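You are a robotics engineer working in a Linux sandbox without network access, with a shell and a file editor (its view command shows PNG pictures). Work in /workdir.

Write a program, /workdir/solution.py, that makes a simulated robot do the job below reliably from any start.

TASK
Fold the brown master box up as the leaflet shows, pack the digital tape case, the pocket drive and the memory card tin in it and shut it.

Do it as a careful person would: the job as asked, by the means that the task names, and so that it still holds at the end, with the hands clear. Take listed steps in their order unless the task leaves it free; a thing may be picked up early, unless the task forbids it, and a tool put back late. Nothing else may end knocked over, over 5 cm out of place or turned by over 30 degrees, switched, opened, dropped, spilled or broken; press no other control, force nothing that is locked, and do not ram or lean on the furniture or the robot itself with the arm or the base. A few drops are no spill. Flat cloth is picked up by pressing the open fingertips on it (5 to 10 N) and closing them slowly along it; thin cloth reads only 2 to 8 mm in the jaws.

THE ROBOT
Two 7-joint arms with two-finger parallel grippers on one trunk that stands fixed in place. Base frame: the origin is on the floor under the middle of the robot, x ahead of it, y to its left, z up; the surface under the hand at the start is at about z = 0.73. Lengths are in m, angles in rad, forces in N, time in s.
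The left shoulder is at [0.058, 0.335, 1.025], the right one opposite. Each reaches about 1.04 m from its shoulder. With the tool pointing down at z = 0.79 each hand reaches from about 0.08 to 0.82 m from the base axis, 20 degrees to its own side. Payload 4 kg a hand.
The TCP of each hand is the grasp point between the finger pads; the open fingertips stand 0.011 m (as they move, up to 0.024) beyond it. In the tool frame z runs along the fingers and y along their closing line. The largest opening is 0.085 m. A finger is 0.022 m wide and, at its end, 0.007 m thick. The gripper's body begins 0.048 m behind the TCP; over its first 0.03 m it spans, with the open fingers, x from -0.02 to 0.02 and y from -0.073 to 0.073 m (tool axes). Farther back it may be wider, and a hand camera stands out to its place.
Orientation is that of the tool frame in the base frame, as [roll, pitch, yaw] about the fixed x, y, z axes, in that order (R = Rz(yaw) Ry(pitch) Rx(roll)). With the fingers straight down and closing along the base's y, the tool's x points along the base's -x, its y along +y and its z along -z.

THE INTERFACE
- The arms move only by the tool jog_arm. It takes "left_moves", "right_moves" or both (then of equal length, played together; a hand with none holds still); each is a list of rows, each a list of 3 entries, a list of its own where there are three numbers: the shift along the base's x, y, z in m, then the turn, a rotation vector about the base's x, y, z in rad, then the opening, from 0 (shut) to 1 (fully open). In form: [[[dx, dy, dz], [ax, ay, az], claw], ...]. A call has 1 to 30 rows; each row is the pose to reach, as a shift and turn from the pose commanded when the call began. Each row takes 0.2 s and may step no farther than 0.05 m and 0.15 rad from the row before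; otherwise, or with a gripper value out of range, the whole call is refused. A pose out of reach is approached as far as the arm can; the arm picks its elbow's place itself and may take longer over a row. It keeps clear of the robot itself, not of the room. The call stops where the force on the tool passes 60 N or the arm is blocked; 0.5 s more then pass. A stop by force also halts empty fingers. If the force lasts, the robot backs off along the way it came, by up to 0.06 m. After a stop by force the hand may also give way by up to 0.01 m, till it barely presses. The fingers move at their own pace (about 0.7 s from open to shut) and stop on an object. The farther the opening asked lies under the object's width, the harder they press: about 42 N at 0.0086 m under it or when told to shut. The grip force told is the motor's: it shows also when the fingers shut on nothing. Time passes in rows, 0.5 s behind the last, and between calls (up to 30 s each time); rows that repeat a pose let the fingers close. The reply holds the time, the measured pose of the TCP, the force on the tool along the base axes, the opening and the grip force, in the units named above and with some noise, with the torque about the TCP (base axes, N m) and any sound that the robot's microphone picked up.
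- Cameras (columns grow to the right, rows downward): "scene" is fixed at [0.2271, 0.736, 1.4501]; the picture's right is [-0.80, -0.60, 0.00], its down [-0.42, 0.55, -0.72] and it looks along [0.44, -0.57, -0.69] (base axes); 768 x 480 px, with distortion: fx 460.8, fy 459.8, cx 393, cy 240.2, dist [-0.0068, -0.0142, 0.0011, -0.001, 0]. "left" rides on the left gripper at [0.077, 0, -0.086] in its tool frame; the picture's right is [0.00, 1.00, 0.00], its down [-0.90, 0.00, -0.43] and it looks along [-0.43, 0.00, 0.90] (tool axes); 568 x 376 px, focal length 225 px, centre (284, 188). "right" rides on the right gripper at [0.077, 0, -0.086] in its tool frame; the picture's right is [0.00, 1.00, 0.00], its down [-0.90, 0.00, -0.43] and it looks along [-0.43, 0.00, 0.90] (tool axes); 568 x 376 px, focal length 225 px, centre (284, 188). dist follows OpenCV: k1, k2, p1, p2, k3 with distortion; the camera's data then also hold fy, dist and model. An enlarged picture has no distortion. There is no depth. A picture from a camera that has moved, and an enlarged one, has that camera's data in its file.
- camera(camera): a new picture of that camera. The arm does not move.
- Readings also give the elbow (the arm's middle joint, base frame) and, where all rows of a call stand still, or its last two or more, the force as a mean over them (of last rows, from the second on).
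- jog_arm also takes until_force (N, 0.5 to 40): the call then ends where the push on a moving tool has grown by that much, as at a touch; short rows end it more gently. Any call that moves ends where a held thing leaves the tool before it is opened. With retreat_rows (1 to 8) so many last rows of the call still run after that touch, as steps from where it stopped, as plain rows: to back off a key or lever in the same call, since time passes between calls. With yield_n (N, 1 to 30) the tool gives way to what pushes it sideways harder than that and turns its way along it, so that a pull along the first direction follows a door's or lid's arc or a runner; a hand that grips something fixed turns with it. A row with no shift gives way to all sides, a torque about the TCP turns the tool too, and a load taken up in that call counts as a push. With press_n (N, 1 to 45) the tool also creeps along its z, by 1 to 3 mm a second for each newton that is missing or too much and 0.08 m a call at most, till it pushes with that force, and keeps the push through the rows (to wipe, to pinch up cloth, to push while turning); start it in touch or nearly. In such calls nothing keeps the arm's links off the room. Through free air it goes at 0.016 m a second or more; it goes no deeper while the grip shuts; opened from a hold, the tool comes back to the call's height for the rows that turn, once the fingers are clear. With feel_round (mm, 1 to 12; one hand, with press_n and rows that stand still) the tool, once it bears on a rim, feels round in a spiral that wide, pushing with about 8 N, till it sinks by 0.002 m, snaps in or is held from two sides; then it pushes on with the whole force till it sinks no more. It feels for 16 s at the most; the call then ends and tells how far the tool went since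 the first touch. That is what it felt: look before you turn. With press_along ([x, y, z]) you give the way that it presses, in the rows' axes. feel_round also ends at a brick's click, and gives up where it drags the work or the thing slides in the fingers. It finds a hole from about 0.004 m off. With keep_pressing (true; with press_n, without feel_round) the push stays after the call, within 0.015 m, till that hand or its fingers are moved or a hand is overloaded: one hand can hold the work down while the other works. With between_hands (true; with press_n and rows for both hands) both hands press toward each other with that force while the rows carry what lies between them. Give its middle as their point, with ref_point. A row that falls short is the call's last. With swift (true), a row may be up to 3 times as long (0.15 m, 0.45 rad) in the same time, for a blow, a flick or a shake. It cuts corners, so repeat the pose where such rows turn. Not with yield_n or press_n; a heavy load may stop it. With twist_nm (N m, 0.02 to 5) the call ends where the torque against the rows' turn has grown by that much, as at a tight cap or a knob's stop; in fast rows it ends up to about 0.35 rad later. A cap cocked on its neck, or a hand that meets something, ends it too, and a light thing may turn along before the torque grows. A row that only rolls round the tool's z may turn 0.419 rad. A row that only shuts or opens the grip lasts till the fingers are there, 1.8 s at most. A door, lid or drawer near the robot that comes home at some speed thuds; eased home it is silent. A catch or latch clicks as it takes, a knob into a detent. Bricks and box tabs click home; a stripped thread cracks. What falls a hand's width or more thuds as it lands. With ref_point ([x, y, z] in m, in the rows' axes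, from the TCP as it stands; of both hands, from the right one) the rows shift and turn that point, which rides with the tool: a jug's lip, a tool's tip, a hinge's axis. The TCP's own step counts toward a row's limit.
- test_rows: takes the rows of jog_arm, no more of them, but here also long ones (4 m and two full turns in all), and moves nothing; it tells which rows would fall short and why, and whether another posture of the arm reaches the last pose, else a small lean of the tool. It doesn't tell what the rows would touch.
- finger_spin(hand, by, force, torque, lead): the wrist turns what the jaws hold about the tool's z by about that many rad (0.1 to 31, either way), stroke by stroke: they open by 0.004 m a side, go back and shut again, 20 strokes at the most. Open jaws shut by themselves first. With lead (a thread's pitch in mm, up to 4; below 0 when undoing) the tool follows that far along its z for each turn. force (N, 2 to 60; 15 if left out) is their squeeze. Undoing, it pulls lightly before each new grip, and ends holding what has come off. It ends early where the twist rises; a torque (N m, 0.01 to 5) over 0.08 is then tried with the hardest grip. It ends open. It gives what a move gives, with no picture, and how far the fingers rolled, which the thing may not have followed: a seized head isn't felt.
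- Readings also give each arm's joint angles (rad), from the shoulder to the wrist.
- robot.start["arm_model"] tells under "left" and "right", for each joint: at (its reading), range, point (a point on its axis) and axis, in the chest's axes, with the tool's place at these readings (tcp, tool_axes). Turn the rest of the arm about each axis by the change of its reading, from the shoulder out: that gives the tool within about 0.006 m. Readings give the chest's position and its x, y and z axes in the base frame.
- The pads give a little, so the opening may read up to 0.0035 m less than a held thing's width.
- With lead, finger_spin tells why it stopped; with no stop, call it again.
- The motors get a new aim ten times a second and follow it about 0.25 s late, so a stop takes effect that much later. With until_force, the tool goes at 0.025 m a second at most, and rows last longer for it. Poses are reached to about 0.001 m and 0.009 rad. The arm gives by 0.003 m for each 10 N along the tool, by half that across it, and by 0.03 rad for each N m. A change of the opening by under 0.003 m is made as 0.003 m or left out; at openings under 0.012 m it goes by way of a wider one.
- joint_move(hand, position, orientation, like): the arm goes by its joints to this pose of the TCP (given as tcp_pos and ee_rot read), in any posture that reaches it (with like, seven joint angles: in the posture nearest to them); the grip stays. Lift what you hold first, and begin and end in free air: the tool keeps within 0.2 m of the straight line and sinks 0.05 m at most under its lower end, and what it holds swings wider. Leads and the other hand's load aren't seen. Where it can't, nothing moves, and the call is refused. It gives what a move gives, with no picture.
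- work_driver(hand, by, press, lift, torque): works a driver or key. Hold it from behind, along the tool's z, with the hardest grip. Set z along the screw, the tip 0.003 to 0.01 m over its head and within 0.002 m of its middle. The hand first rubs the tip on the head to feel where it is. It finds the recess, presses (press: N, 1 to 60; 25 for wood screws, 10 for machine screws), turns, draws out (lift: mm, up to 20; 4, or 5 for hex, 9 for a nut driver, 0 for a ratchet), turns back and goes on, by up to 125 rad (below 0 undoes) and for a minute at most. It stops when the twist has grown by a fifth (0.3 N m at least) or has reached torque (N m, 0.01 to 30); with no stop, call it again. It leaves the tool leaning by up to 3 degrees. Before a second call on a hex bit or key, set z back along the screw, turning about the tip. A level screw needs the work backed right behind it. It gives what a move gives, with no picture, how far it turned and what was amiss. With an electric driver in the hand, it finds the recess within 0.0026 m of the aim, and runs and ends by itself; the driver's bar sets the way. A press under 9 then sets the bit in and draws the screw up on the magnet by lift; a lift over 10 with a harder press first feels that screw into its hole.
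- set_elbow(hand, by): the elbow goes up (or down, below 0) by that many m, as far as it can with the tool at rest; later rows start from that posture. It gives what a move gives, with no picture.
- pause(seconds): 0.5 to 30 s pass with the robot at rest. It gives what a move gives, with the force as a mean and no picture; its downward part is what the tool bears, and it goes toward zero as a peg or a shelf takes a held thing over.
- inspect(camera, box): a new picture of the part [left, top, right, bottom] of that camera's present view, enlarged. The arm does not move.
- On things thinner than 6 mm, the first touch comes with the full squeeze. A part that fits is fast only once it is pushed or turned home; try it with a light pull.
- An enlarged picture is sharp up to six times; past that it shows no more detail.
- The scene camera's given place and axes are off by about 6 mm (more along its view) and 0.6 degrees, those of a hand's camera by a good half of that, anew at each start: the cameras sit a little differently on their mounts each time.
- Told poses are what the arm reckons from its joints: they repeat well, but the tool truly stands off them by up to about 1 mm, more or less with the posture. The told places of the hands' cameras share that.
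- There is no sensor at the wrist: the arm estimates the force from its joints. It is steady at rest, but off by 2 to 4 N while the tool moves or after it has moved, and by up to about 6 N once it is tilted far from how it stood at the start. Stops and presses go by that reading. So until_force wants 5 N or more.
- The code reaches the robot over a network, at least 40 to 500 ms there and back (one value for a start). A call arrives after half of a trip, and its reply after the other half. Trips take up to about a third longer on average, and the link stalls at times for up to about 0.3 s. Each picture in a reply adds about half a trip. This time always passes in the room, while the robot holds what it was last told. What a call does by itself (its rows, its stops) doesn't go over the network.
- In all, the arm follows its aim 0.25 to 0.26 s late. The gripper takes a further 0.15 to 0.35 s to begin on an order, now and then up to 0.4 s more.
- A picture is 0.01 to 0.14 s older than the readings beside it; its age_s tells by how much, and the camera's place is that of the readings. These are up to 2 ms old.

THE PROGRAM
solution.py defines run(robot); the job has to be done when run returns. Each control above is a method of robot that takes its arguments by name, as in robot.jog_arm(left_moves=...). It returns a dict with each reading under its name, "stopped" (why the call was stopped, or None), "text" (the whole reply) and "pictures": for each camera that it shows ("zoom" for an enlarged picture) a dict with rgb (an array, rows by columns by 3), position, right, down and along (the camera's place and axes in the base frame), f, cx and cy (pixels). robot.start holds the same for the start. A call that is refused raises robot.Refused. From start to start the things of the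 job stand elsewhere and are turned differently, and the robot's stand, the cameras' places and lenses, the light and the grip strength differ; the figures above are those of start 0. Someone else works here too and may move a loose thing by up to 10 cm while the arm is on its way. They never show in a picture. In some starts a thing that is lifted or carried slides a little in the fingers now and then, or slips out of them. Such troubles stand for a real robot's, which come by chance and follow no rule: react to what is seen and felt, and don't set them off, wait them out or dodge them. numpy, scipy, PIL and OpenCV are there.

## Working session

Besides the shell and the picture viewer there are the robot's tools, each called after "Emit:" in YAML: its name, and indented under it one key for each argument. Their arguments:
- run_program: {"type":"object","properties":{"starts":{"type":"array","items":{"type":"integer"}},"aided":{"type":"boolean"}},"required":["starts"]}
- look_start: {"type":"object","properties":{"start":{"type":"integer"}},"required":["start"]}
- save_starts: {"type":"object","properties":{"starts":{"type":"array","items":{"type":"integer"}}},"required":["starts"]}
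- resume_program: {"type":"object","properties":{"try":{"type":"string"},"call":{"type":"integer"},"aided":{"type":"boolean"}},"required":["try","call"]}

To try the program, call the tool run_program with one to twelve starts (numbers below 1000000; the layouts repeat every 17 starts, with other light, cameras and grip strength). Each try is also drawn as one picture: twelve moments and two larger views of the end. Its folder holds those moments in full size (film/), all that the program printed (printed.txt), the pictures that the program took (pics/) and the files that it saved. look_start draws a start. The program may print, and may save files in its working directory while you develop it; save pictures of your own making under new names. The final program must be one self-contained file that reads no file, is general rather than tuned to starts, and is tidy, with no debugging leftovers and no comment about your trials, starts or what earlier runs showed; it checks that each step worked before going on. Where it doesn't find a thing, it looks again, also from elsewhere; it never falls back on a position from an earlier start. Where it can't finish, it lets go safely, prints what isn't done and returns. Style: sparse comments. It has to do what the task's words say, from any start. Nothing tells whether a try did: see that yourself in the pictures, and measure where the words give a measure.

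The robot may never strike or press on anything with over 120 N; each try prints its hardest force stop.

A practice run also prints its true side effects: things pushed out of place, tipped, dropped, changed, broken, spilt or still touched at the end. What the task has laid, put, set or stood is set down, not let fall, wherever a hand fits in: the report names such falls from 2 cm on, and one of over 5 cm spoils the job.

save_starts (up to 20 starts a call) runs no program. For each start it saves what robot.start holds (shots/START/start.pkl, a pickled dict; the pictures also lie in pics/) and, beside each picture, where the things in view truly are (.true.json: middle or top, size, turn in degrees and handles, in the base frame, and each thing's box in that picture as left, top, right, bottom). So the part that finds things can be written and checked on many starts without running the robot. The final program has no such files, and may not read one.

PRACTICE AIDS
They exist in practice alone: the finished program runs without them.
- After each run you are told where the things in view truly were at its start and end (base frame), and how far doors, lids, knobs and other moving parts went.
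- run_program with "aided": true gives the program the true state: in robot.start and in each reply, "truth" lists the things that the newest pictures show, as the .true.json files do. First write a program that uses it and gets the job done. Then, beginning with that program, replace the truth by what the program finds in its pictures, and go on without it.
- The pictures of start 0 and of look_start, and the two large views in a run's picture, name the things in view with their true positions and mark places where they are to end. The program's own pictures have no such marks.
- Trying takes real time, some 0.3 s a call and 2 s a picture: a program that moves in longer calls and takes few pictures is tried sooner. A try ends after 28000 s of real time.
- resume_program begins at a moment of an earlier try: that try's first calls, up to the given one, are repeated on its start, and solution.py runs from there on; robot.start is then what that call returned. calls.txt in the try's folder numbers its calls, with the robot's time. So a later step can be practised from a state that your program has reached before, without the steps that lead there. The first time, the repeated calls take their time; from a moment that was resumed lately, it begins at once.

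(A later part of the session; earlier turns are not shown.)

```bash
cd /workdir && cat src/c_vision.py
```

```text
class Picture:
    """A picture with its camera. error holds the camera's shift and turn on its mount, in its own axes, and
    how far its arm stands off the told pose."""

    def __init__(self, camera, data, error):
        self.camera, self.data = camera, data
        self.told = np.array([data["right"], data["down"], data["along"]], float).T
        self.mount(error)
        self.rgb = cv2.GaussianBlur(np.asarray(data["rgb"], np.float32), (0, 0), 0.7)
        red, green, blue = cv2.split(cv2.GaussianBlur(self.rgb, (0, 0), 0.8) + 2)
        table = (green > 1.1 * red) & (green > 0.98 * blue) & (green > 14)
        cloth = [np.median(channel[table]) for channel in (red, green, blue)] if table.any() else (54, 72, 56)
        # Colours are judged against the green table top, which takes out the camera's colour cast.
        self.redness = np.log(red / green * cloth[1] / cloth[0])
        self.blueness = np.log(blue / green * cloth[1] / cloth[2])
        self.brightness = green / cloth[1]
        self.warmth = self.rgb[..., 0] - self.rgb[..., 1] * cloth[0] / cloth[1]
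        card = (np.abs(self.redness - 0.58) < 0.22) & (np.abs(self.blueness + 0.26) < 0.29) & (red > 28)
        self.card = (card | (red > 250) & (green > 200)).astype(np.float32)
        self.table = (table & (self.redness < 0.19) & (self.blueness < 0.25)).astype(np.float32)

    def mount(self, error):
        self.position = np.multiply(self.data["position"], 1000) + self.told @ error[:3] + error[6:]
        self.axes = self.told @ cv2.Rodrigues(np.radians(error[3:6]))[0]

    def project(self, points):
        """Pixel places of points; NaN for those behind the camera."""
        seen = (points - self.position) @ self.axes
        depth = np.where(seen[..., 2] > 15, seen[..., 2], np.nan)
        x, y = seen[..., 0] / depth, seen[..., 1] / depth
        if "dist" in self.data:
            k1, k2, p1, p2, k3 = self.data["dist"]
            r2 = np.minimum(x * x + y * y, 2.0)
            gain = 1 + r2 * (k1 + r2 * (k2 + r2 * k3))
            x, y = x * gain + 2 * p1 * x * y + p2 * (r2 + 2 * x * x), y * gain + p1 * (r2 + 2 * y * y) + 2 * p2 * x * y
        data = self.data
        return np.stack([data["cx"] - 0.5 + data["f"] * x, data["cy"] - 0.5 + data.get("fy", data["f"]) * y], -1)

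    def inside(self, pixels, margin=3):
        height, width = self.card.shape
        return ((pixels >= margin) & (pixels <= (width - 1 - margin, height - 1 - margin))).all(-1)

    def on_plane(self, image, points):
        return sample(image, self.project(points))


def sample(image, pixels):
    pixels = np.nan_to_num(pixels, nan=-9).clip(-9, 9999).astype(np.float32)
    return cv2.remap(image, pixels if pixels.ndim == 3 else pixels[None], None, cv2.INTER_LINEAR)[
        slice(None) if pixels.ndim == 3 else 0]


def edge_points(box):
    """The outline samples of all panels in the world: points, directions along the outline, panel normals."""
    placed = box.placements()
    points = [SAMPLES[name][0] @ placed[name][0].T + placed[name][1] for name in PANELS]
    along = [SAMPLES[name][1] @ placed[name][0].T for name in PANELS]
    normals = [np.broadcast_to(placed[name][0][:, 2], p.shape) for name, p in zip(PANELS, points)]
    return np.vstack(points), np.vstack(along), np.vstack(normals)


def draw_box(box, project, shape):
    mask = np.zeros(shape, np.uint8)
    for name, (axes, origin) in box.placements().items():
        if name is not None:
            rim = np.vstack([SAMPLES[name][0], SAMPLES[name][2]])
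            pixels = project(np.vstack([rim + EZ * CARD / 2, rim - EZ * CARD / 2]) @ axes.T + origin)
            pixels = pixels[np.isfinite(pixels[:, 0])].clip(-8000, 8000)
            if len(pixels) > 2:
                cv2.fillConvexPoly(mask, cv2.convexHull(np.round(pixels * 8).astype(np.int32)), 1, shift=3)
    return mask


def match_outline(picture, box, search):
    """Pairs the box's outline with card edges within search pixels.
    Returns the samples' numbers and faces, the edges' pixels and normals, and how many were looked for."""
    points, along, normals = edge_points(box)
    middle = picture.project(points)
    tangent = picture.project(points + along) - middle
    across = tangent[:, ::-1] * (1, -1) / np.maximum(np.linalg.norm(tangent, axis=1, keepdims=True), 1e-9)
    index = np.tile(np.arange(len(points)), 2)
    across = np.vstack([across, -across])
    face = np.sign(((picture.project(points + normals) - middle)[index] * across).sum(1)) * CARD / 2
    pixels = picture.project(points[index] + normals[index] * face[:, None])
    cover = draw_box(box, picture.project, picture.card.shape).astype(np.float32)
    free = picture.inside(pixels, 5)
    for gap in (2.0, 4.5):
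        free &= sample(cover, pixels + across * gap) < 0.2
    index, face, pixels, across = index[free], face[free], pixels[free], across[free]
    if not len(index):
        return index, face, pixels, across, 0
    offsets = np.arange(-search - 3, search + 3.1, 0.5)
    line = pixels[:, None] + across[:, None] * offsets[:, None]
    warmth, table, card = (sample(image, line) for image in (picture.warmth, picture.table, picture.card))
    drop = warmth[:, 4:-8] - warmth[:, 8:-4]
    floor = (table.max(1, keepdims=True) < 0.5) & (warmth[:, 12:] < 0.6 * warmth[:, :-12]) & (drop > 15)
    valid = (np.maximum(card[:, :-12], card[:, 3:-9]) > 0.6) & ((table[:, 12:] > 0.6) | floor) & (drop > 4)
    valid[:, [0, -1]] = False
    valid[:, 1:-1] &= (drop[:, 1:-1] >= drop[:, :-2]) & (drop[:, 1:-1] > drop[:, 2:])
    best = np.argmax(valid * drop / (1 + (offsets[6:-6] / search) ** 2), axis=1)
    rows = np.flatnonzero(valid.any(1))
    before, peak, after = (drop[rows, best[rows] + k] for k in (-1, 0, 1))
    offset = offsets[6:-6][best[rows]] + 0.25 * (before - after) / (before - 2 * peak + after)
    return index[rows], face[rows], pixels[rows] + across[rows] * offset[:, None], across[rows], len(index)


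def fit_box(pictures, box, slack, errors=None, searches=(10, 6, 3, 2)):
    """Fits the box's outline to the pictures. slack names what may change, with its likely size; errors, if
    given, holds the cameras' mount errors, which are then fitted too.
    Returns the box, the share and number of outline points that match, and each value's uncertainty."""
    cameras = sorted({picture.camera for picture in pictures}) if errors is not None else []
    prior = np.array(list(slack.values()) + [s for camera in cameras for s in MOUNT_SLACK[camera]], float)
    values = np.array([0.0] * len(slack) + [e for camera in cameras for e in errors[camera]])

    def apply(values):
        for picture in pictures if cameras else ():
            at = len(slack) + 9 * cameras.index(picture.camera)
            errors[picture.camera] = values[at:at + 9].copy()
            picture.mount(errors[picture.camera])
        return box.changed(dict(zip(slack, values)))

    def misses(values):
        points, _, normals = edge_points(apply(values))
        return np.nan_to_num(np.concatenate([
            ((picture.project(points[index] + normals[index] * face[:, None]) - pixels) * across).sum(1)
            for picture, (index, face, pixels, across, _) in zip(pictures, matches)]))

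    for search in searches:
        now = apply(values)
        matches = [match_outline(picture, now, search) for picture in pictures]
        miss = misses(values)
        slope = np.array([(misses(values + 0.05 * e) - miss) / 0.05 for e in np.eye(len(values))]).T
        step = np.zeros(len(values))
        for scale in (search / 2, search / 3, search / 4, search / 4):
            weight = 1 / (1 + ((miss + slope @ step) / scale) ** 2) ** 2
            normal = slope.T @ (slope * weight[:, None]) + np.diag(prior ** -2)
            step = -np.linalg.solve(normal, slope.T @ (weight * miss) + values * prior ** -2)
        values = values + step
    matched = int((np.abs(misses(values)) < 1.0).sum())
    share = matched / max(1, sum(match[4] for match in matches))
    return apply(values), share, matched, dict(zip(slack, np.sqrt(np.diag(np.linalg.inv(normal)))))


MOUNT_SLACK = dict.fromkeys(SHOULDER, [4] * 3 + [0.4] * 3 + [1.5] * 3) | {"scene": [7, 7, 12] + [0.7] * 3 + [0.1] * 3}
CELL = 4.0
GRID = np.stack(np.meshgrid(np.arange(100, 1150, CELL), np.arange(-650, 950, CELL), indexing="ij"), -1)


def plan_view(picture, image, z):
    return picture.on_plane(image, np.dstack([GRID, np.full(GRID.shape[:2], z)]))


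def bare_table(pictures):
    return (np.max([plan_view(picture, picture.table, TABLE_Z) for picture in pictures], 0) > 0.6).astype(np.uint8)


def room_in(free):
    return cv2.distanceTransform(free, cv2.DIST_L2, 5) * CELL


def search_box(pictures, box, yaws):
    """The best match of the box's shadow, at any place and at these headings, with the card in the pictures."""
    half, best = 95, (-np.inf, box)
    views = [plan_view(picture, picture.card - picture.table, box.z) for picture in pictures]
    views = [cv2.copyMakeBorder(view, *[half] * 4, cv2.BORDER_CONSTANT) for view in views]
    for yaw in yaws:
        score, guess = 0, Box(box.x, box.y, yaw, box.z, box.angles)
        for picture, view in zip(pictures, views):
            def shadow(points, eye=picture.position):
                ground = eye + (points - eye) * ((eye[2] - box.z) / np.maximum(eye[2] - points[:, 2:], 20))
                return ((ground[:, :2] - (box.x, box.y)) / CELL + half)[:, ::-1]
            shape = draw_box(guess, shadow, (2 * half + 1, 2 * half + 1))
            pattern = 2.0 * shape - cv2.dilate(shape, np.ones((13, 13))) - 0.6 * cv2.erode(shape, np.ones((13, 13)))
            score = score + cv2.matchTemplate(view, pattern.astype(np.float32), cv2.TM_CCORR)
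        cell = np.unravel_index(np.argmax(score), score.shape)
        if score[cell] > best[0]:
            best = score[cell], Box(*GRID[cell], yaw, box.z, box.angles)
    return best[1]


def outline_off_card(picture, box):
    """How many outline points have bare table on their inner side."""
    points = edge_points(box)[0]
    cover = cv2.erode(draw_box(box, picture.project, picture.card.shape), np.ones((5, 5))).astype(np.float32)
    inner = [picture.project(points + step) for step in (8 * EX, -8 * EX, 8 * EY, -8 * EY)]
    return int(np.any([(sample(cover, p) > 0.9) & (sample(picture.table, p) > 0.9) for p in inner], 0).sum())


def crease_scores(picture, box, name, angles):
    """How well the panel's cut edges agree with edges in the picture, at each angle of its crease."""
    _, point, out, _ = PANELS[name]
    points, along, _ = SAMPLES[name]
    free = (points[:, :2] - point) @ out > 12
    shade = np.log(picture.rgb + 12)
    scores = []
    for angle in angles:
        axes, origin = box.changed({name: angle - box.angles[name]}).placements()[name]
        strength = []
        for face in (-CARD / 2, CARD / 2):
            rim = (points[free] + EZ * face) @ axes.T + origin
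            pixels = picture.project(rim)
            tangent = picture.project(rim + along[free] @ axes.T) - pixels
            across = 0.8 * tangent[:, ::-1] * (1, -1) / np.maximum(np.linalg.norm(tangent, axis=1, keepdims=True), 1e-9)
            step = np.linalg.norm(sample(shade, pixels + across) - sample(shade, pixels - across), axis=1)
            strength.append(np.tanh(step / 0.3) * picture.inside(pixels))
        scores.append(np.mean(strength))
    return np.array(scores)


class Item:
    def __init__(self, name, length, width, colour, slot, heading):
        self.name, self.length, self.width, self.colour = name, length, width, colour
        self.slot, self.heading = slot, heading


ITEM_HEIGHT = 16.0
ITEMS = [Item("digital tape case", 80, 56, "grey", (0, 48), 0),
         Item("pocket drive", 76, 48, "blue", (-32, -26), 90),
         Item("memory card tin", 60, 40, "red", (35, -26), 90)]


def item_masks(picture, item):
    """Masks that may show the item's rim, and one for its middle."""
    redness, blueness = picture.redness, picture.blueness
    red = (redness + blueness > 0.58) & (redness > 0.47) & (picture.warmth > 18)
    blue = (blueness - redness > 0.12) & (blueness > 0.28)
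    greys = [(blueness - redness > limit) & (redness > 0.17) & ~red & ~blue for limit in (-0.2, -0.32, -0.45)]
    dark = (picture.brightness < 0.9) & (redness > 0.12) & (blueness > -0.15) & ~blue
    pale = greys[2] & (picture.brightness > 1.1)
    masks = {"red": [red, red | pale], "blue": [blue, blue | pale],
             "grey": [*(grey | dark for grey in greys), dark, greys[2] & (picture.brightness > 0.5)]}[item.colour]
    return [mask.astype(np.float32) for mask in masks]


def item_scores(picture, item, grid, cell, z, yaws):
    """For each heading and place, how clearly all four sides of the item stand out."""
    points = np.dstack([grid, np.full(grid.shape[:2], z + ITEM_HEIGHT / 2)])
    *rims, middle = (picture.on_plane(mask, points) for mask in item_masks(picture, item))
    half = int(62 / cell)
    offsets = np.stack(np.meshgrid(*[np.arange(-half, half + 1) * cell] * 2, indexing="ij"), -1)

    def mean(image, zone):
        return cv2.filter2D(image, -1, zone.astype(np.float32), borderType=cv2.BORDER_CONSTANT)

    def band(depth, low, high, span):
        zone = np.clip(np.minimum(depth - low, high - depth) / cell + 0.5, 0, 1) * span
        return zone / zone.sum()

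    scores = []
    for yaw in yaws:
        local = offsets @ yawed(yaw)[:2, :2]
        depths = [size / 2 - sign * local[..., k] for k, size in enumerate((item.length, item.width)) for sign in (-1, 1)]
        spans = [np.minimum(*depths[2:]) > 4] * 2 + [np.minimum(*depths[:2]) > 4] * 2
        steps = [band(depth, 0, 5, span) - band(depth, -9, 0, span) for depth, span in zip(depths, spans)]
        sides = np.array([[mean(rim, step) for step in steps] for rim in rims])
        contrast = (0.6 * sides.mean(1) + 0.4 * sides.min(1)).max(0)
        scores.append(contrast * np.minimum(1.6 * mean(middle, band(np.min(depths, 0), 6, 99, 1)), 1))
    return np.array(scores)


def search_item(pictures, item, within):
    """The place where the pictures agree best on the item (X along it), and how well."""
    yaws = np.arange(-90, 90, 10)
    views = np.array([item_scores(picture, item, GRID, CELL, TABLE_Z + 5, yaws) for picture in pictures])
    views = np.sort(np.array([[cv2.dilate(score, np.ones((5, 5))) + score / 4 for score in view] for view in views]), 0)
    score = (views[-1] + views[-2]) / 2.5 * within
    k, *cell = np.unravel_index(np.argmax(score), score.shape)
    return Frame(*GRID[tuple(cell)], yaws[k], TABLE_Z + 5), score.max()


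def refine_item(picture, item, near):
    """The item's place from a close picture, and how well it matches."""
    for cell, extent, turns in ((3.0, 40, np.arange(-40, 41, 8)), (1.0, 72, np.arange(-6, 7, 1.5))):
        grid = np.stack(np.meshgrid(*[np.arange(-extent, extent + 1) * cell] * 2, indexing="ij"), -1) + (near.x, near.y)
        score = item_scores(picture, item, grid, cell, near.z, near.yaw + turns)
        smooth = np.array([cv2.GaussianBlur(one, (0, 0), 1.5 / cell) for one in score])
        k, *at = np.unravel_index(np.argmax(smooth), smooth.shape)
        near = Frame(*grid[tuple(at)], near.yaw + turns[k], near.z)
    return near, score.max()
```

```bash
cd /workdir && sed -n 1,420p src/d_job.py
```

```text
FAR_SIDE, NEAR_SIDE = ("side", 1), ("side", -1)
EARS = [("ear", 1, -1), ("ear", 1, 1), ("ear", -1, 1), ("ear", -1, -1)]
WINGS = [("wing", 1), ("wing", -1)]
BACK_CREASE = np.array([86.5, 1.5])
WALL_TOP = 57.0


class Grip:
    """A way to hold an item: the hand's yaw in the item's frame, its lean away from its camera and across, and
    how much wider than the item it opens."""

    def __init__(self, item, yaw, along, across, play):
        self.yaw, self.along, self.across, self.play = yaw, along, across, play
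        self.size = item.length if yaw % 180 else item.width
        self.opening = min(self.size + play, FULL_OPENING)
        self.plain = self.size == item.width and along < 10

    def heading(self, place):
        return wrapped(place.yaw + self.yaw + 140) - 140

    def cost(self, place):
        heading = self.heading(place)
        return (abs(self.along) + 2 * abs(self.across) + 40 * (not self.plain) + abs(heading + 30) / 30
                + 99 * (heading < -295) - self.play)

    def fingertips(self):
        ends = [(x, side * (self.opening / 2 + y), 0) for x in (-11, 0, 11) for y in (0, 5, 10) for side in (-1, 1)]
        return ends @ yawed(self.yaw).T

    def overhang(self):
        """How far the lowest corner of the fingers lies under the middle of their tips."""
        return np.radians(11 * abs(self.along) + self.opening / 2 * abs(self.across))

    def pose(self, place, opening, extra=None):
        """For taking the item; with extra, for setting it down, leaning by that much more toward the shoulder."""
        toward = place.local(SHOULDER[RIGHT])[:2]
        side = self.across * unit(self.yaw + 90) if extra is None else extra * toward / np.linalg.norm(toward)
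        return place.hand((0, 0, 0), self.heading(place) - place.yaw, opening, self.along * unit(self.yaw) + side)


def rectangle(length, width):
    return np.array([(sx * length / 2, sy * width / 2, 0) for sx in (-1, 1) for sy in (-1, 1)])


class Job:
    def __init__(self, robot):
        self.robot = robot
        self.arms = Arms(robot)
        self.errors = {camera: np.zeros(9) for camera in MOUNT_SLACK}
        self.box = None
        self.holding = set()
        self.last_bent = None
        self.loaded = False
        self.places = {}

    # Seeing

    def take(self, camera):
        if camera in SHOULDER and camera not in self.holding:
            self.arms.settle(camera)
        return Picture(camera, self.robot.camera(camera=camera)["pictures"][camera], self.errors[camera])

    def try_fit(self, pictures, box, creases):
        """The fitted box and its merit, or None and 0."""
        slack = dict(x=8, y=8, yaw=3) | {name: 5 for name in creases}
        box, _, matched, doubt = fit_box(pictures, box, slack)
        wrong = sum(outline_off_card(picture, box) for picture in pictures)
        good = matched > 40 and wrong < 0.2 * matched and max(doubt["x"], doubt["y"], 3 * doubt["yaw"]) < 1.0
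        return (box, matched - wrong) if good else (None, 0)

    def look(self, *cameras, creases=(), shapes=({},)):
        """Finds the box again, in the best fitting of these shapes. Returns how far it has moved."""
        def best(guesses, creases):
            return max((self.try_fit(pictures, guess, creases) for guess in guesses), key=lambda fit: fit[1])[0]

        guesses = [Box(self.box.x, self.box.y, self.box.yaw, TABLE_Z, self.box.angles | shape) for shape in shapes]
        pictures = [self.take(camera) for camera in cameras]
        box = best(guesses, creases) if len(shapes) == 1 else None
        if box is None:
            pictures += [self.take(camera) for camera in self.errors if camera not in cameras]
            box = best(guesses, creases)
        if box is None:
            if self.last_bent and len(shapes) == 1:
                guesses += [self.box.changed({self.last_bent: angle - self.box.angles[self.last_bent]})
                            for angle in (0, 15, 30, 60, 85)]
            yaws = self.box.yaw + np.arange(-45, 46, 5)
            guesses += [search_box(pictures, guess, yaws) for guess in guesses]
            box = best(guesses, {*creases, *(name for name, angle in self.box.angles.items() if angle)})
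        if box is None:
            raise Failed("the box can't be made out")
        moved = box.distance(self.box) + 3 * abs(box.yaw - self.box.yaw)
        self.box = box
        return moved

    def hover(self, hand, pose, *creases):
        """Goes to pose(), which follows the box, and looks, till the box is where it was thought to be."""
        for _ in range(3):
            self.go(hand, pose(), hold=1)
            moved = self.look(hand, creases=creases)
            if moved < 15:
                return
            if moved > 30 and self.holding:
                break
        raise Failed("the box doesn't stay in place")

    def measure(self, hand, name, low, high):
        """The angle at which the crease rests. One view can leave two answers, so it is seen from two heights."""
        def scan(pictures, angles):
            scores = sum(crease_scores(picture, self.box, name, angles) for picture in pictures)
            self.box.angles[name] = angles[np.argmax(scores)]

        pictures = [self.take(hand)]
        self.go(hand, raised(hand, self.arms.aim[hand], 60), hold=1)
        pictures += [self.take(hand)]
        scan(pictures + [self.take("scene")], np.arange(low, high + 0.1))
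        self.box = self.try_fit(pictures, self.box, [name])[0] or self.box
        scan(pictures, np.round(self.box.angles[name]) + np.arange(-7.0, 8))
        return self.box.angles[name]

    def survey(self):
        """Finds the blank, the cameras' mount errors and the free part of the table."""
        loose = dict(x=30, y=30, yaw=8)
        for hand in SHOULDER:
            self.arms.untwist(hand)
        self.errors = {camera: np.zeros(9) for camera in MOUNT_SLACK}
        pictures = [self.take(camera) for camera in self.errors]
        box = search_box(pictures, Box(550, 200, 0), range(-180, 180, 6))
        box = fit_box(pictures, box, loose, dict(self.errors), (14, 10, 6, 3))[0]
        view = Frame(np.clip(box.x, 450, 600), np.clip(box.y, 100, 260), 0)
        for left, right in (((0, 190, 210, 90, 0, 0), (0, -230, 190, 35, 0, -15)),
                            ((0, 200, 150, 180, 0, 22), (0, -110, 150, 0, 0, -28)),
                            ((0, 190, 190, 270, 0, 0), (0, -190, 230, -80, -10, -15)),
                            ((-40, 230, 150, 250, 0, 0), (-40, -90, 150, -170, -12, -18))):
            self.arms.move_both({hand: [view.hand(p[:3], p[3], FULL_OPENING, p[4:])]
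                                 for hand, p in ((LEFT, left), (RIGHT, right))}, hold=1)
            pictures += [self.take(LEFT), self.take(RIGHT)]
        box, share, matched, _ = fit_box(pictures, box, loose, self.errors, (10, 6, 3, 2, 2))
        wrong = max(outline_off_card(picture, box) for picture in pictures)
        print('  share %.2f n %d wrong %d' % (share, matched, wrong), end='')
        if share < 0.7 or matched < 400 or wrong > 20:
            raise Failed("the blank can't be made out")
        self.box = box
        bare = bare_table(pictures)
        columns = np.abs(GRID[0, :, 1] - box.y) < 450
        nearest = GRID[np.argmax(cv2.erode(bare, np.ones((3, 3)))[:, columns], 0), 0, 0] - CELL
        self.edge = np.percentile(nearest[nearest > GRID[0, 0, 0]], 30)
        free = bare | cv2.dilate(self.footprint(box), np.ones((3, 3))) | (GRID[..., 0] < self.edge + 12)
        self.room = room_in(cv2.morphologyEx(free, cv2.MORPH_CLOSE, np.ones((3, 3))))
        for hand in SHOULDER:
            self.arms.offset[hand][:2] = self.errors[hand][6:8]
            self.arms.settle(hand)

    @staticmethod
    def footprint(box):
        return draw_box(box, lambda points: ((points[:, :2] - GRID[0, 0]) / CELL)[:, ::-1], GRID.shape[:2])

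    def clearance(self, box, x, y, yaw):
        points = edge_points(Box(x, y, yaw, box.z, box.angles))[0]
        return sample(self.room, ((points[:, :2] - GRID[0, 0]) / CELL)[:, ::-1]).min()

    def free_place(self, least_y, margin):
        """Where the box, square to the robot, is in reach of both hands and clear of other things."""
        x = max(500, self.edge + (180 if self.edge < 375 else 85))
        places = [(x + dx, y) for y in range(least_y, 330, 5) for dx in (0, -15, 15, 30)
                  if abs(x + dx - self.edge - 153) > 25]
        return max(places, key=lambda p: 10 * min(self.clearance(self.box, *p, 0), margin) - p[1] - abs(p[0] - x))

    # Moving

    def go(self, hand, *path, **options):
        ended = self.arms.move(hand, *path, **options)
        if ended in ("blocked", "reach"):
            raise Failed(f"the {hand} hand " + ("is blocked" if ended == "blocked" else "can't reach"))
        return ended

    def reaching(self, hand, frame, tip, yaw, opening=0.0, lean=(0, 0)):
        """Like frame.hand, but leaning further toward the shoulder where the arm would be too short."""
        toward = (frame.local(SHOULDER[hand]) - tip)[:2]
        for extra in range(0, 46, 3):
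            pose = frame.hand(tip, yaw, opening, lean + extra * toward / np.linalg.norm(toward))
            if in_reach(hand, pose):
                break
        return pose

    def hold(self, hand, spot, yaw, lean, force, drag=(0, 0), inward=0.3, creases=()):
        """Presses on the box at spot with shut fingers, and stays so."""
        def above(height):
            return self.reaching(hand, self.box, np.add(spot, (0, 0, height)), yaw, 0, lean)

        self.hover(hand, lambda: above(100), *creases)
        self.go(hand, above(6), hold=1)
        toward = (SHOULDER[hand] - self.box.world(spot)) * (1, 1, 0)
        along = inward * toward / np.linalg.norm(toward) - EZ + yawed(self.box.yaw) @ (*drag, 0)
        self.holding.add(hand)
        self.go(hand, self.arms.aim[hand], hold=6, press_n=force, keep_pressing=True,
                press_along=(along / np.linalg.norm(along)).tolist())
        if self.arms.force(hand)[2] < 0.5 * force:
            raise Failed("the box can't be held down")

    def release(self, hand, height=100, unload=40):
        self.arms.settle(hand)
        start = self.arms.aim[hand]
        self.go(hand, shifted(start, unload * EZ), step=20, hold=1)
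        self.holding.discard(hand)
        self.arms.settle(hand)
        self.go(hand, shifted(start, height * EZ))

    def tip_height(self, hand, finger=None):
        """Height over the table of the fingertip that lies toward finger."""
        pose = self.arms.pose(hand)
        axes = tool_axes(pose)
        side = 0 if finger is None else np.sign(axes[:, 1] @ yawed(self.box.yaw) @ (*finger, 0))
        return (pose[:3] + axes @ (0, side * pose[6] / 2, finger_reach(pose[6])))[2] - self.box.z

    # Step 1: the blank flat and square in front of the robot

    def lay_out(self):
        """Slides the blank with one finger near each end; fingers nearer its middle can't turn it."""
        def finger(hand, frame, height, ahead):
            tip = frame.world((*spots[hand], height)) + ahead
            away = np.degrees(np.arctan2(*(tip - SHOULDER[hand])[1::-1]))
            yaw = away + (180 if hand == LEFT else -180)
            pose = self.reaching(hand, Frame(0, 0, 0, 0), tip, yaw)
            return shifted(pose, 11 * np.radians(np.hypot(*pose[3:5])) * EZ)

        def slide(frames, height=None, beyond=0.0, **options):
            """The finger with the longer way presses harder; both go a little beyond, as the blank lags."""
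            ways = {hand: Frame(*goal).world((*spot, 0)) - self.box.world((*spot, 0)) for hand, spot in spots.items()}
            far = {hand: max(np.linalg.norm(way), 0.1) for hand, way in ways.items()}
            paths = {hand: [finger(hand, frame, height or -1 - 5 * far[hand] / max(far.values()),
                                   ways[hand] * min(1, beyond / far[hand]) * (i + 1) / len(frames))
                            for i, frame in enumerate(frames)] for hand in ways}
            if self.arms.move_both(paths, hold=1, **options):
                raise Failed("the blank can't be slid into place")

        goal = np.array([*self.free_place(170, 38), 0.0])
        for _ in range(8):
            spots = {hand: (np.clip(self.edge + 110 - self.box.world((0, y, 0))[0], -55, 55), y)
                     for hand, y in ((LEFT, 322), (RIGHT, -172))}
            slide([self.box], 120)
            if self.look(LEFT, RIGHT) > 15:
                continue
            start = np.array([self.box.x, self.box.y, self.box.yaw])
            if (np.abs(goal - start) < (8, 6, 2)).all():
                return
            paths = [np.vstack([np.linspace(start, start + (*unit(start[2] + 90) * back, 0), 4)[1:],
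                                np.linspace(start + (*unit(start[2] + 90) * back, 0), goal, 9)[1:]])
                     for back in (0, 20, 40, 60)]
            path = max(paths, key=lambda path: min(20, *(self.clearance(self.box, *p) for p in path[2:])))
            slide([self.box], 12)
            slide([self.box], step=6)
            slide([Frame(*p) for p in path], beyond=5, step=10)
            slide([Frame(*goal)], 10, beyond=5, step=30)
            self.box = Box(*goal)
        raise Failed("the blank can't be slid into place")

    # Folding a panel that lies on the table: one finger hooks its edge and takes it round the crease

    def bend(self, hand, name, along, top, yaw, length, seconds=6.0, opening=68.0, end_opening=68.0, end_lean=6.0):
        _, point, out, _ = PANELS[name]
        out = np.array(out, float)
        crease = np.add(point, along)
        radius = length - 9

        def at(r, z, lean=6.0, width=opening):
            return self.box.hand((*(crease + out * r), z), yaw, width, out * lean, out)

        def arc(angle):
            (c, s), up = unit(angle), np.interp(angle, (45, 90), (0, 1))
            return at(radius * c + up * 1.5 * s, radius * s + up * 1.5 * (1 - c) + (1 - up) * floor,
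                      np.interp(angle, (80, 150), (6, end_lean)), np.interp(angle, (70, 120), (opening, end_opening)))

        self.hover(hand, lambda: at(length + 10, 85))
        start, floor, self.last_bent = self.box.angles[name], 0.0, name
        if start < 30:
            self.go(hand, at(length + 8, 8), hold=1)
            on_table = self.go(hand, at(length + 8, -5), until_force=5) and self.tip_height(hand, out) > -3
            floor = self.tip_height(hand, out) if on_table else -5.0
            if on_table and start < 8:
                self.go(hand, at(length + 8, floor + 0.3), at(length + 3, floor), at(radius, floor - 0.5), step=5)
                self.go(hand, *map(arc, range(4, 41, 4)))
                self.go(hand, at(length + 2, 26), at(length + 8, 15), at(length + 8, floor + 2),
                        at(length + 8, floor + 0.2), step=20)
            self.go(hand, at(length + 3, floor), at(radius, floor), step=5)
            start = 5
        else:
            start -= 25
            self.go(hand, at(length + 10, radius * unit(start)[1]))
        self.go(hand, *map(arc, [*np.arange(start, top - 1, 6), top]), hold=1)
        self.arms.wait(seconds)
        if top > 100:
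            self.go(hand, *map(arc, np.arange(top - 10, 90, -10)), at(22, length - 6, 6, min(opening, end_opening + 20)),
                    at(22, length + 30, 6, min(opening, end_opening + 20)), at(-130, length + 55), hold=1)
        else:
            self.go(hand, at(length, 0.6 * length), at(length + 12, 0.5 * length), step=20)
            self.go(hand, at(length + 12, 85), hold=1)

    def crease(self, hand, name, along, top, most, wanted, **style):
        """Bends the panel, again and further if need be, till it rests at the wanted angle."""
        for _ in range(4):
            if self.box.angles[name] >= wanted:
                return
            self.bend(hand, name, along, top, **style)
            rest = self.measure(hand, name, -5, 108)
            if rest > 0.4 * top:
                top = min(most, top + 1.6 * (wanted + 3 - rest))
        if rest < wanted:
            raise Failed(f"the {label(name)} doesn't stay folded")

    # Step 2

    def raise_sides(self):
        self.go(LEFT, self.box.hand((60, 200, 130), 270, 68))
        self.hold(RIGHT, (0, -45, CARD), 0, (0, -28), 30)
        for name in (FAR_SIDE, NEAR_SIDE):
            self.crease(LEFT, name, (0, 25), 154, 165, 81, yaw=270, length=52.5)
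        self.release(RIGHT)

    # Step 3: each ear is taken between the fingers and rolled round its crease

    def turn_ear(self, name, top):
        _, sx, sy = name
        sense, first_yaw = sx * sy, 90 if sx * sy > 0 else 270
        slant = turn((0, 3 * sx, 0))

        def at(angle, opening, z=35):
            tip = (sx * 96.5, sy * 83.5, 1.5) + slant @ (yawed(sense * angle) @ (0, 38 * sy, 0) + EZ * z)
            return self.box.hand(tip, first_yaw + sense * angle, opening, (3 * sx, 0))

        start, self.last_bent = self.box.angles[name] - 5, name
        self.hover(LEFT, lambda: at(start, 36, 90))
        self.go(LEFT, at(start, 36))
        self.go(LEFT, at(start, 4.5), hold=3)
        self.go(LEFT, *[at(angle, 4.5) for angle in np.arange(top, start, -7.5)[::-1]], hold=1)
        self.arms.wait(6)
        self.go(LEFT, *[at(angle, 4.5) for angle in np.linspace(top, 88, 9)[1:]], *[at(88, 14)] * 3, at(88, 14, 90), hold=1)

    def turn_ears(self):
        self.hold(RIGHT, (50, -178, CARD), 0, (0, -35), 12)
        for name in EARS:
            top = 143
            for _ in range(3):
                if self.box.angles[name] < 77:
                    self.turn_ear(name, top)
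                    rest = self.measure(LEFT, name, -15, 110)
                    top = min(155, top + 1.6 * (84 - rest)) if rest > 55 else top
            if self.box.angles[name] < 77:
                raise Failed(f"the {label(name)} doesn't stay folded")
        self.release(RIGHT)

    # Steps 4 and 5

    def lift_front(self):
        if self.box.angles["inner"] > 12:
            return
        self.go(RIGHT, self.box.hand((50, -260, 110), 0, 56, (0, -20)))
        self.hold(LEFT, (-15, -125, CARD), 180, (0, 30), 30, drag=(0, -0.2))
        for _ in range(3):
            self.bend(RIGHT, "inner", (53, 2.7), 65, yaw=0, length=57.5, seconds=1, opening=56, end_opening=56)
            if self.measure(RIGHT, "inner", -5, 60) > 12:
                break
        else:
            raise Failed("the front wall can't be lifted")
        self.go(RIGHT, self.box.hand((30, -230, 85), 0, 0, (0, -20)))
        self.release(LEFT)

    def roll_front(self):
        """Pushes the front wall upright, takes the inner wall over the ears and pinches the two together."""
        def at(y, z, lean, opening, x=0):
            return self.box.hand((x, y, z), 0, opening, (0, -lean), (0, 1))

        def plough(angle):
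            lean = np.interp(angle, (17, 90), (35, 15))
            rim = (-86.5, 1.5) + 109 * unit(180 - angle)
            return at(*(rim - 16 * unit(90 + lean) - 11 * unit(lean)), lean, 0)

        if self.box.angles["front"]:
            shapes = [dict(front=front, top=top, inner=inner)
                      for front, top, inner in ((3, 20, 3), (25, 25, 6), (45, 25, 10), (50, 38, 70), (90, 88, 91))]
            self.look(LEFT, creases=("front", "inner"), shapes=shapes)
            if self.box.angles["front"] > 80:
                return
        self.hold(LEFT, (0, 55, CARD), 180, (0, 30), 25)
        self.hover(RIGHT, lambda: at(-215, 85, 20, 0))
        self.box.angles["front"] = max(self.box.angles["front"], 1)
        if self.box.angles["inner"] > 55:
            self.go(RIGHT, at(-170, 100, 35, 52), at(-105, 72, 35, 52), hold=1)
            self.go(RIGHT, at(-52, 77, 35, 52), at(-44, 58, 12, 52), step=5, hold=1)
        else:
            self.go(RIGHT, at(-215, 50, 20, 0), at(-215, 30, 35, 0), hold=1)
            self.go(RIGHT, at(-212, 5, 35, 0), at(-197, 5, 35, 0), step=10)
            self.go(RIGHT, *map(plough, range(15, 91, 5)), hold=1)
            self.go(RIGHT, at(-73, 87, 15, 25), at(-53, 79, 14, 52), at(-46, 68, 13, 52), at(-44, 58, 12, 52),
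                    step=5, hold=1)
        self.box.angles.update(front=50, top=38, inner=70)
        self.go(RIGHT, at(-45, 48, 10, 45), at(-49, 39, 8, 39.5), at(-55, 31, 6, 33), at(-61.2, 26, 4, 27), step=4, hold=1)
        self.go(RIGHT, at(-72.4, 21.3, 0, 16), step=3, hold=2)
        self.go(RIGHT, at(-80, 21, 0, 7), step=3, hold=8)
        for _ in range(4):
            if self.arms.width(RIGHT) > 11.5:
                self.go(RIGHT, at(-80, 21, 0, self.arms.width(RIGHT) + 3), hold=3)
                self.go(RIGHT, at(-80, 21, 0, 3), hold=10)
        if not 7.5 < self.arms.width(RIGHT) < 13:
            raise Failed("the inner wall doesn't fold over")
        self.go(RIGHT, at(-80, 21, 0, 10), hold=3)
        self.go(RIGHT, at(-78.2, 14, 0, 10, 25), step=10, hold=1)
        self.go(RIGHT, at(-79.7, 14, 0, 7, 25), hold=4)
        self.holding.add(RIGHT)
        self.release(LEFT)
        locked = self.press_tabs()
        self.go(RIGHT, at(-68, 24, 0, 30, 25), step=4, hold=3)
        self.holding.discard(RIGHT)
        self.go(RIGHT, at(-68, 100, 0, 30, 25), at(-200, 150, 0, 30, 25))
        self.go(LEFT, shifted(self.arms.aim[LEFT], 50 * EZ), self.box.hand((-60, 0, 150), 270, 0, (-15, 25)))
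        if not locked:
            raise Failed("the tabs don't click home")
        self.box.angles.update(dict.fromkeys([*EARS[::3], FAR_SIDE, NEAR_SIDE, "front"], 89), top=86, inner=94)

    def press_tabs(self):
        """Presses on the wall's top. The right hand's pinch is eased in turns, as its friction holds the wall up."""
```

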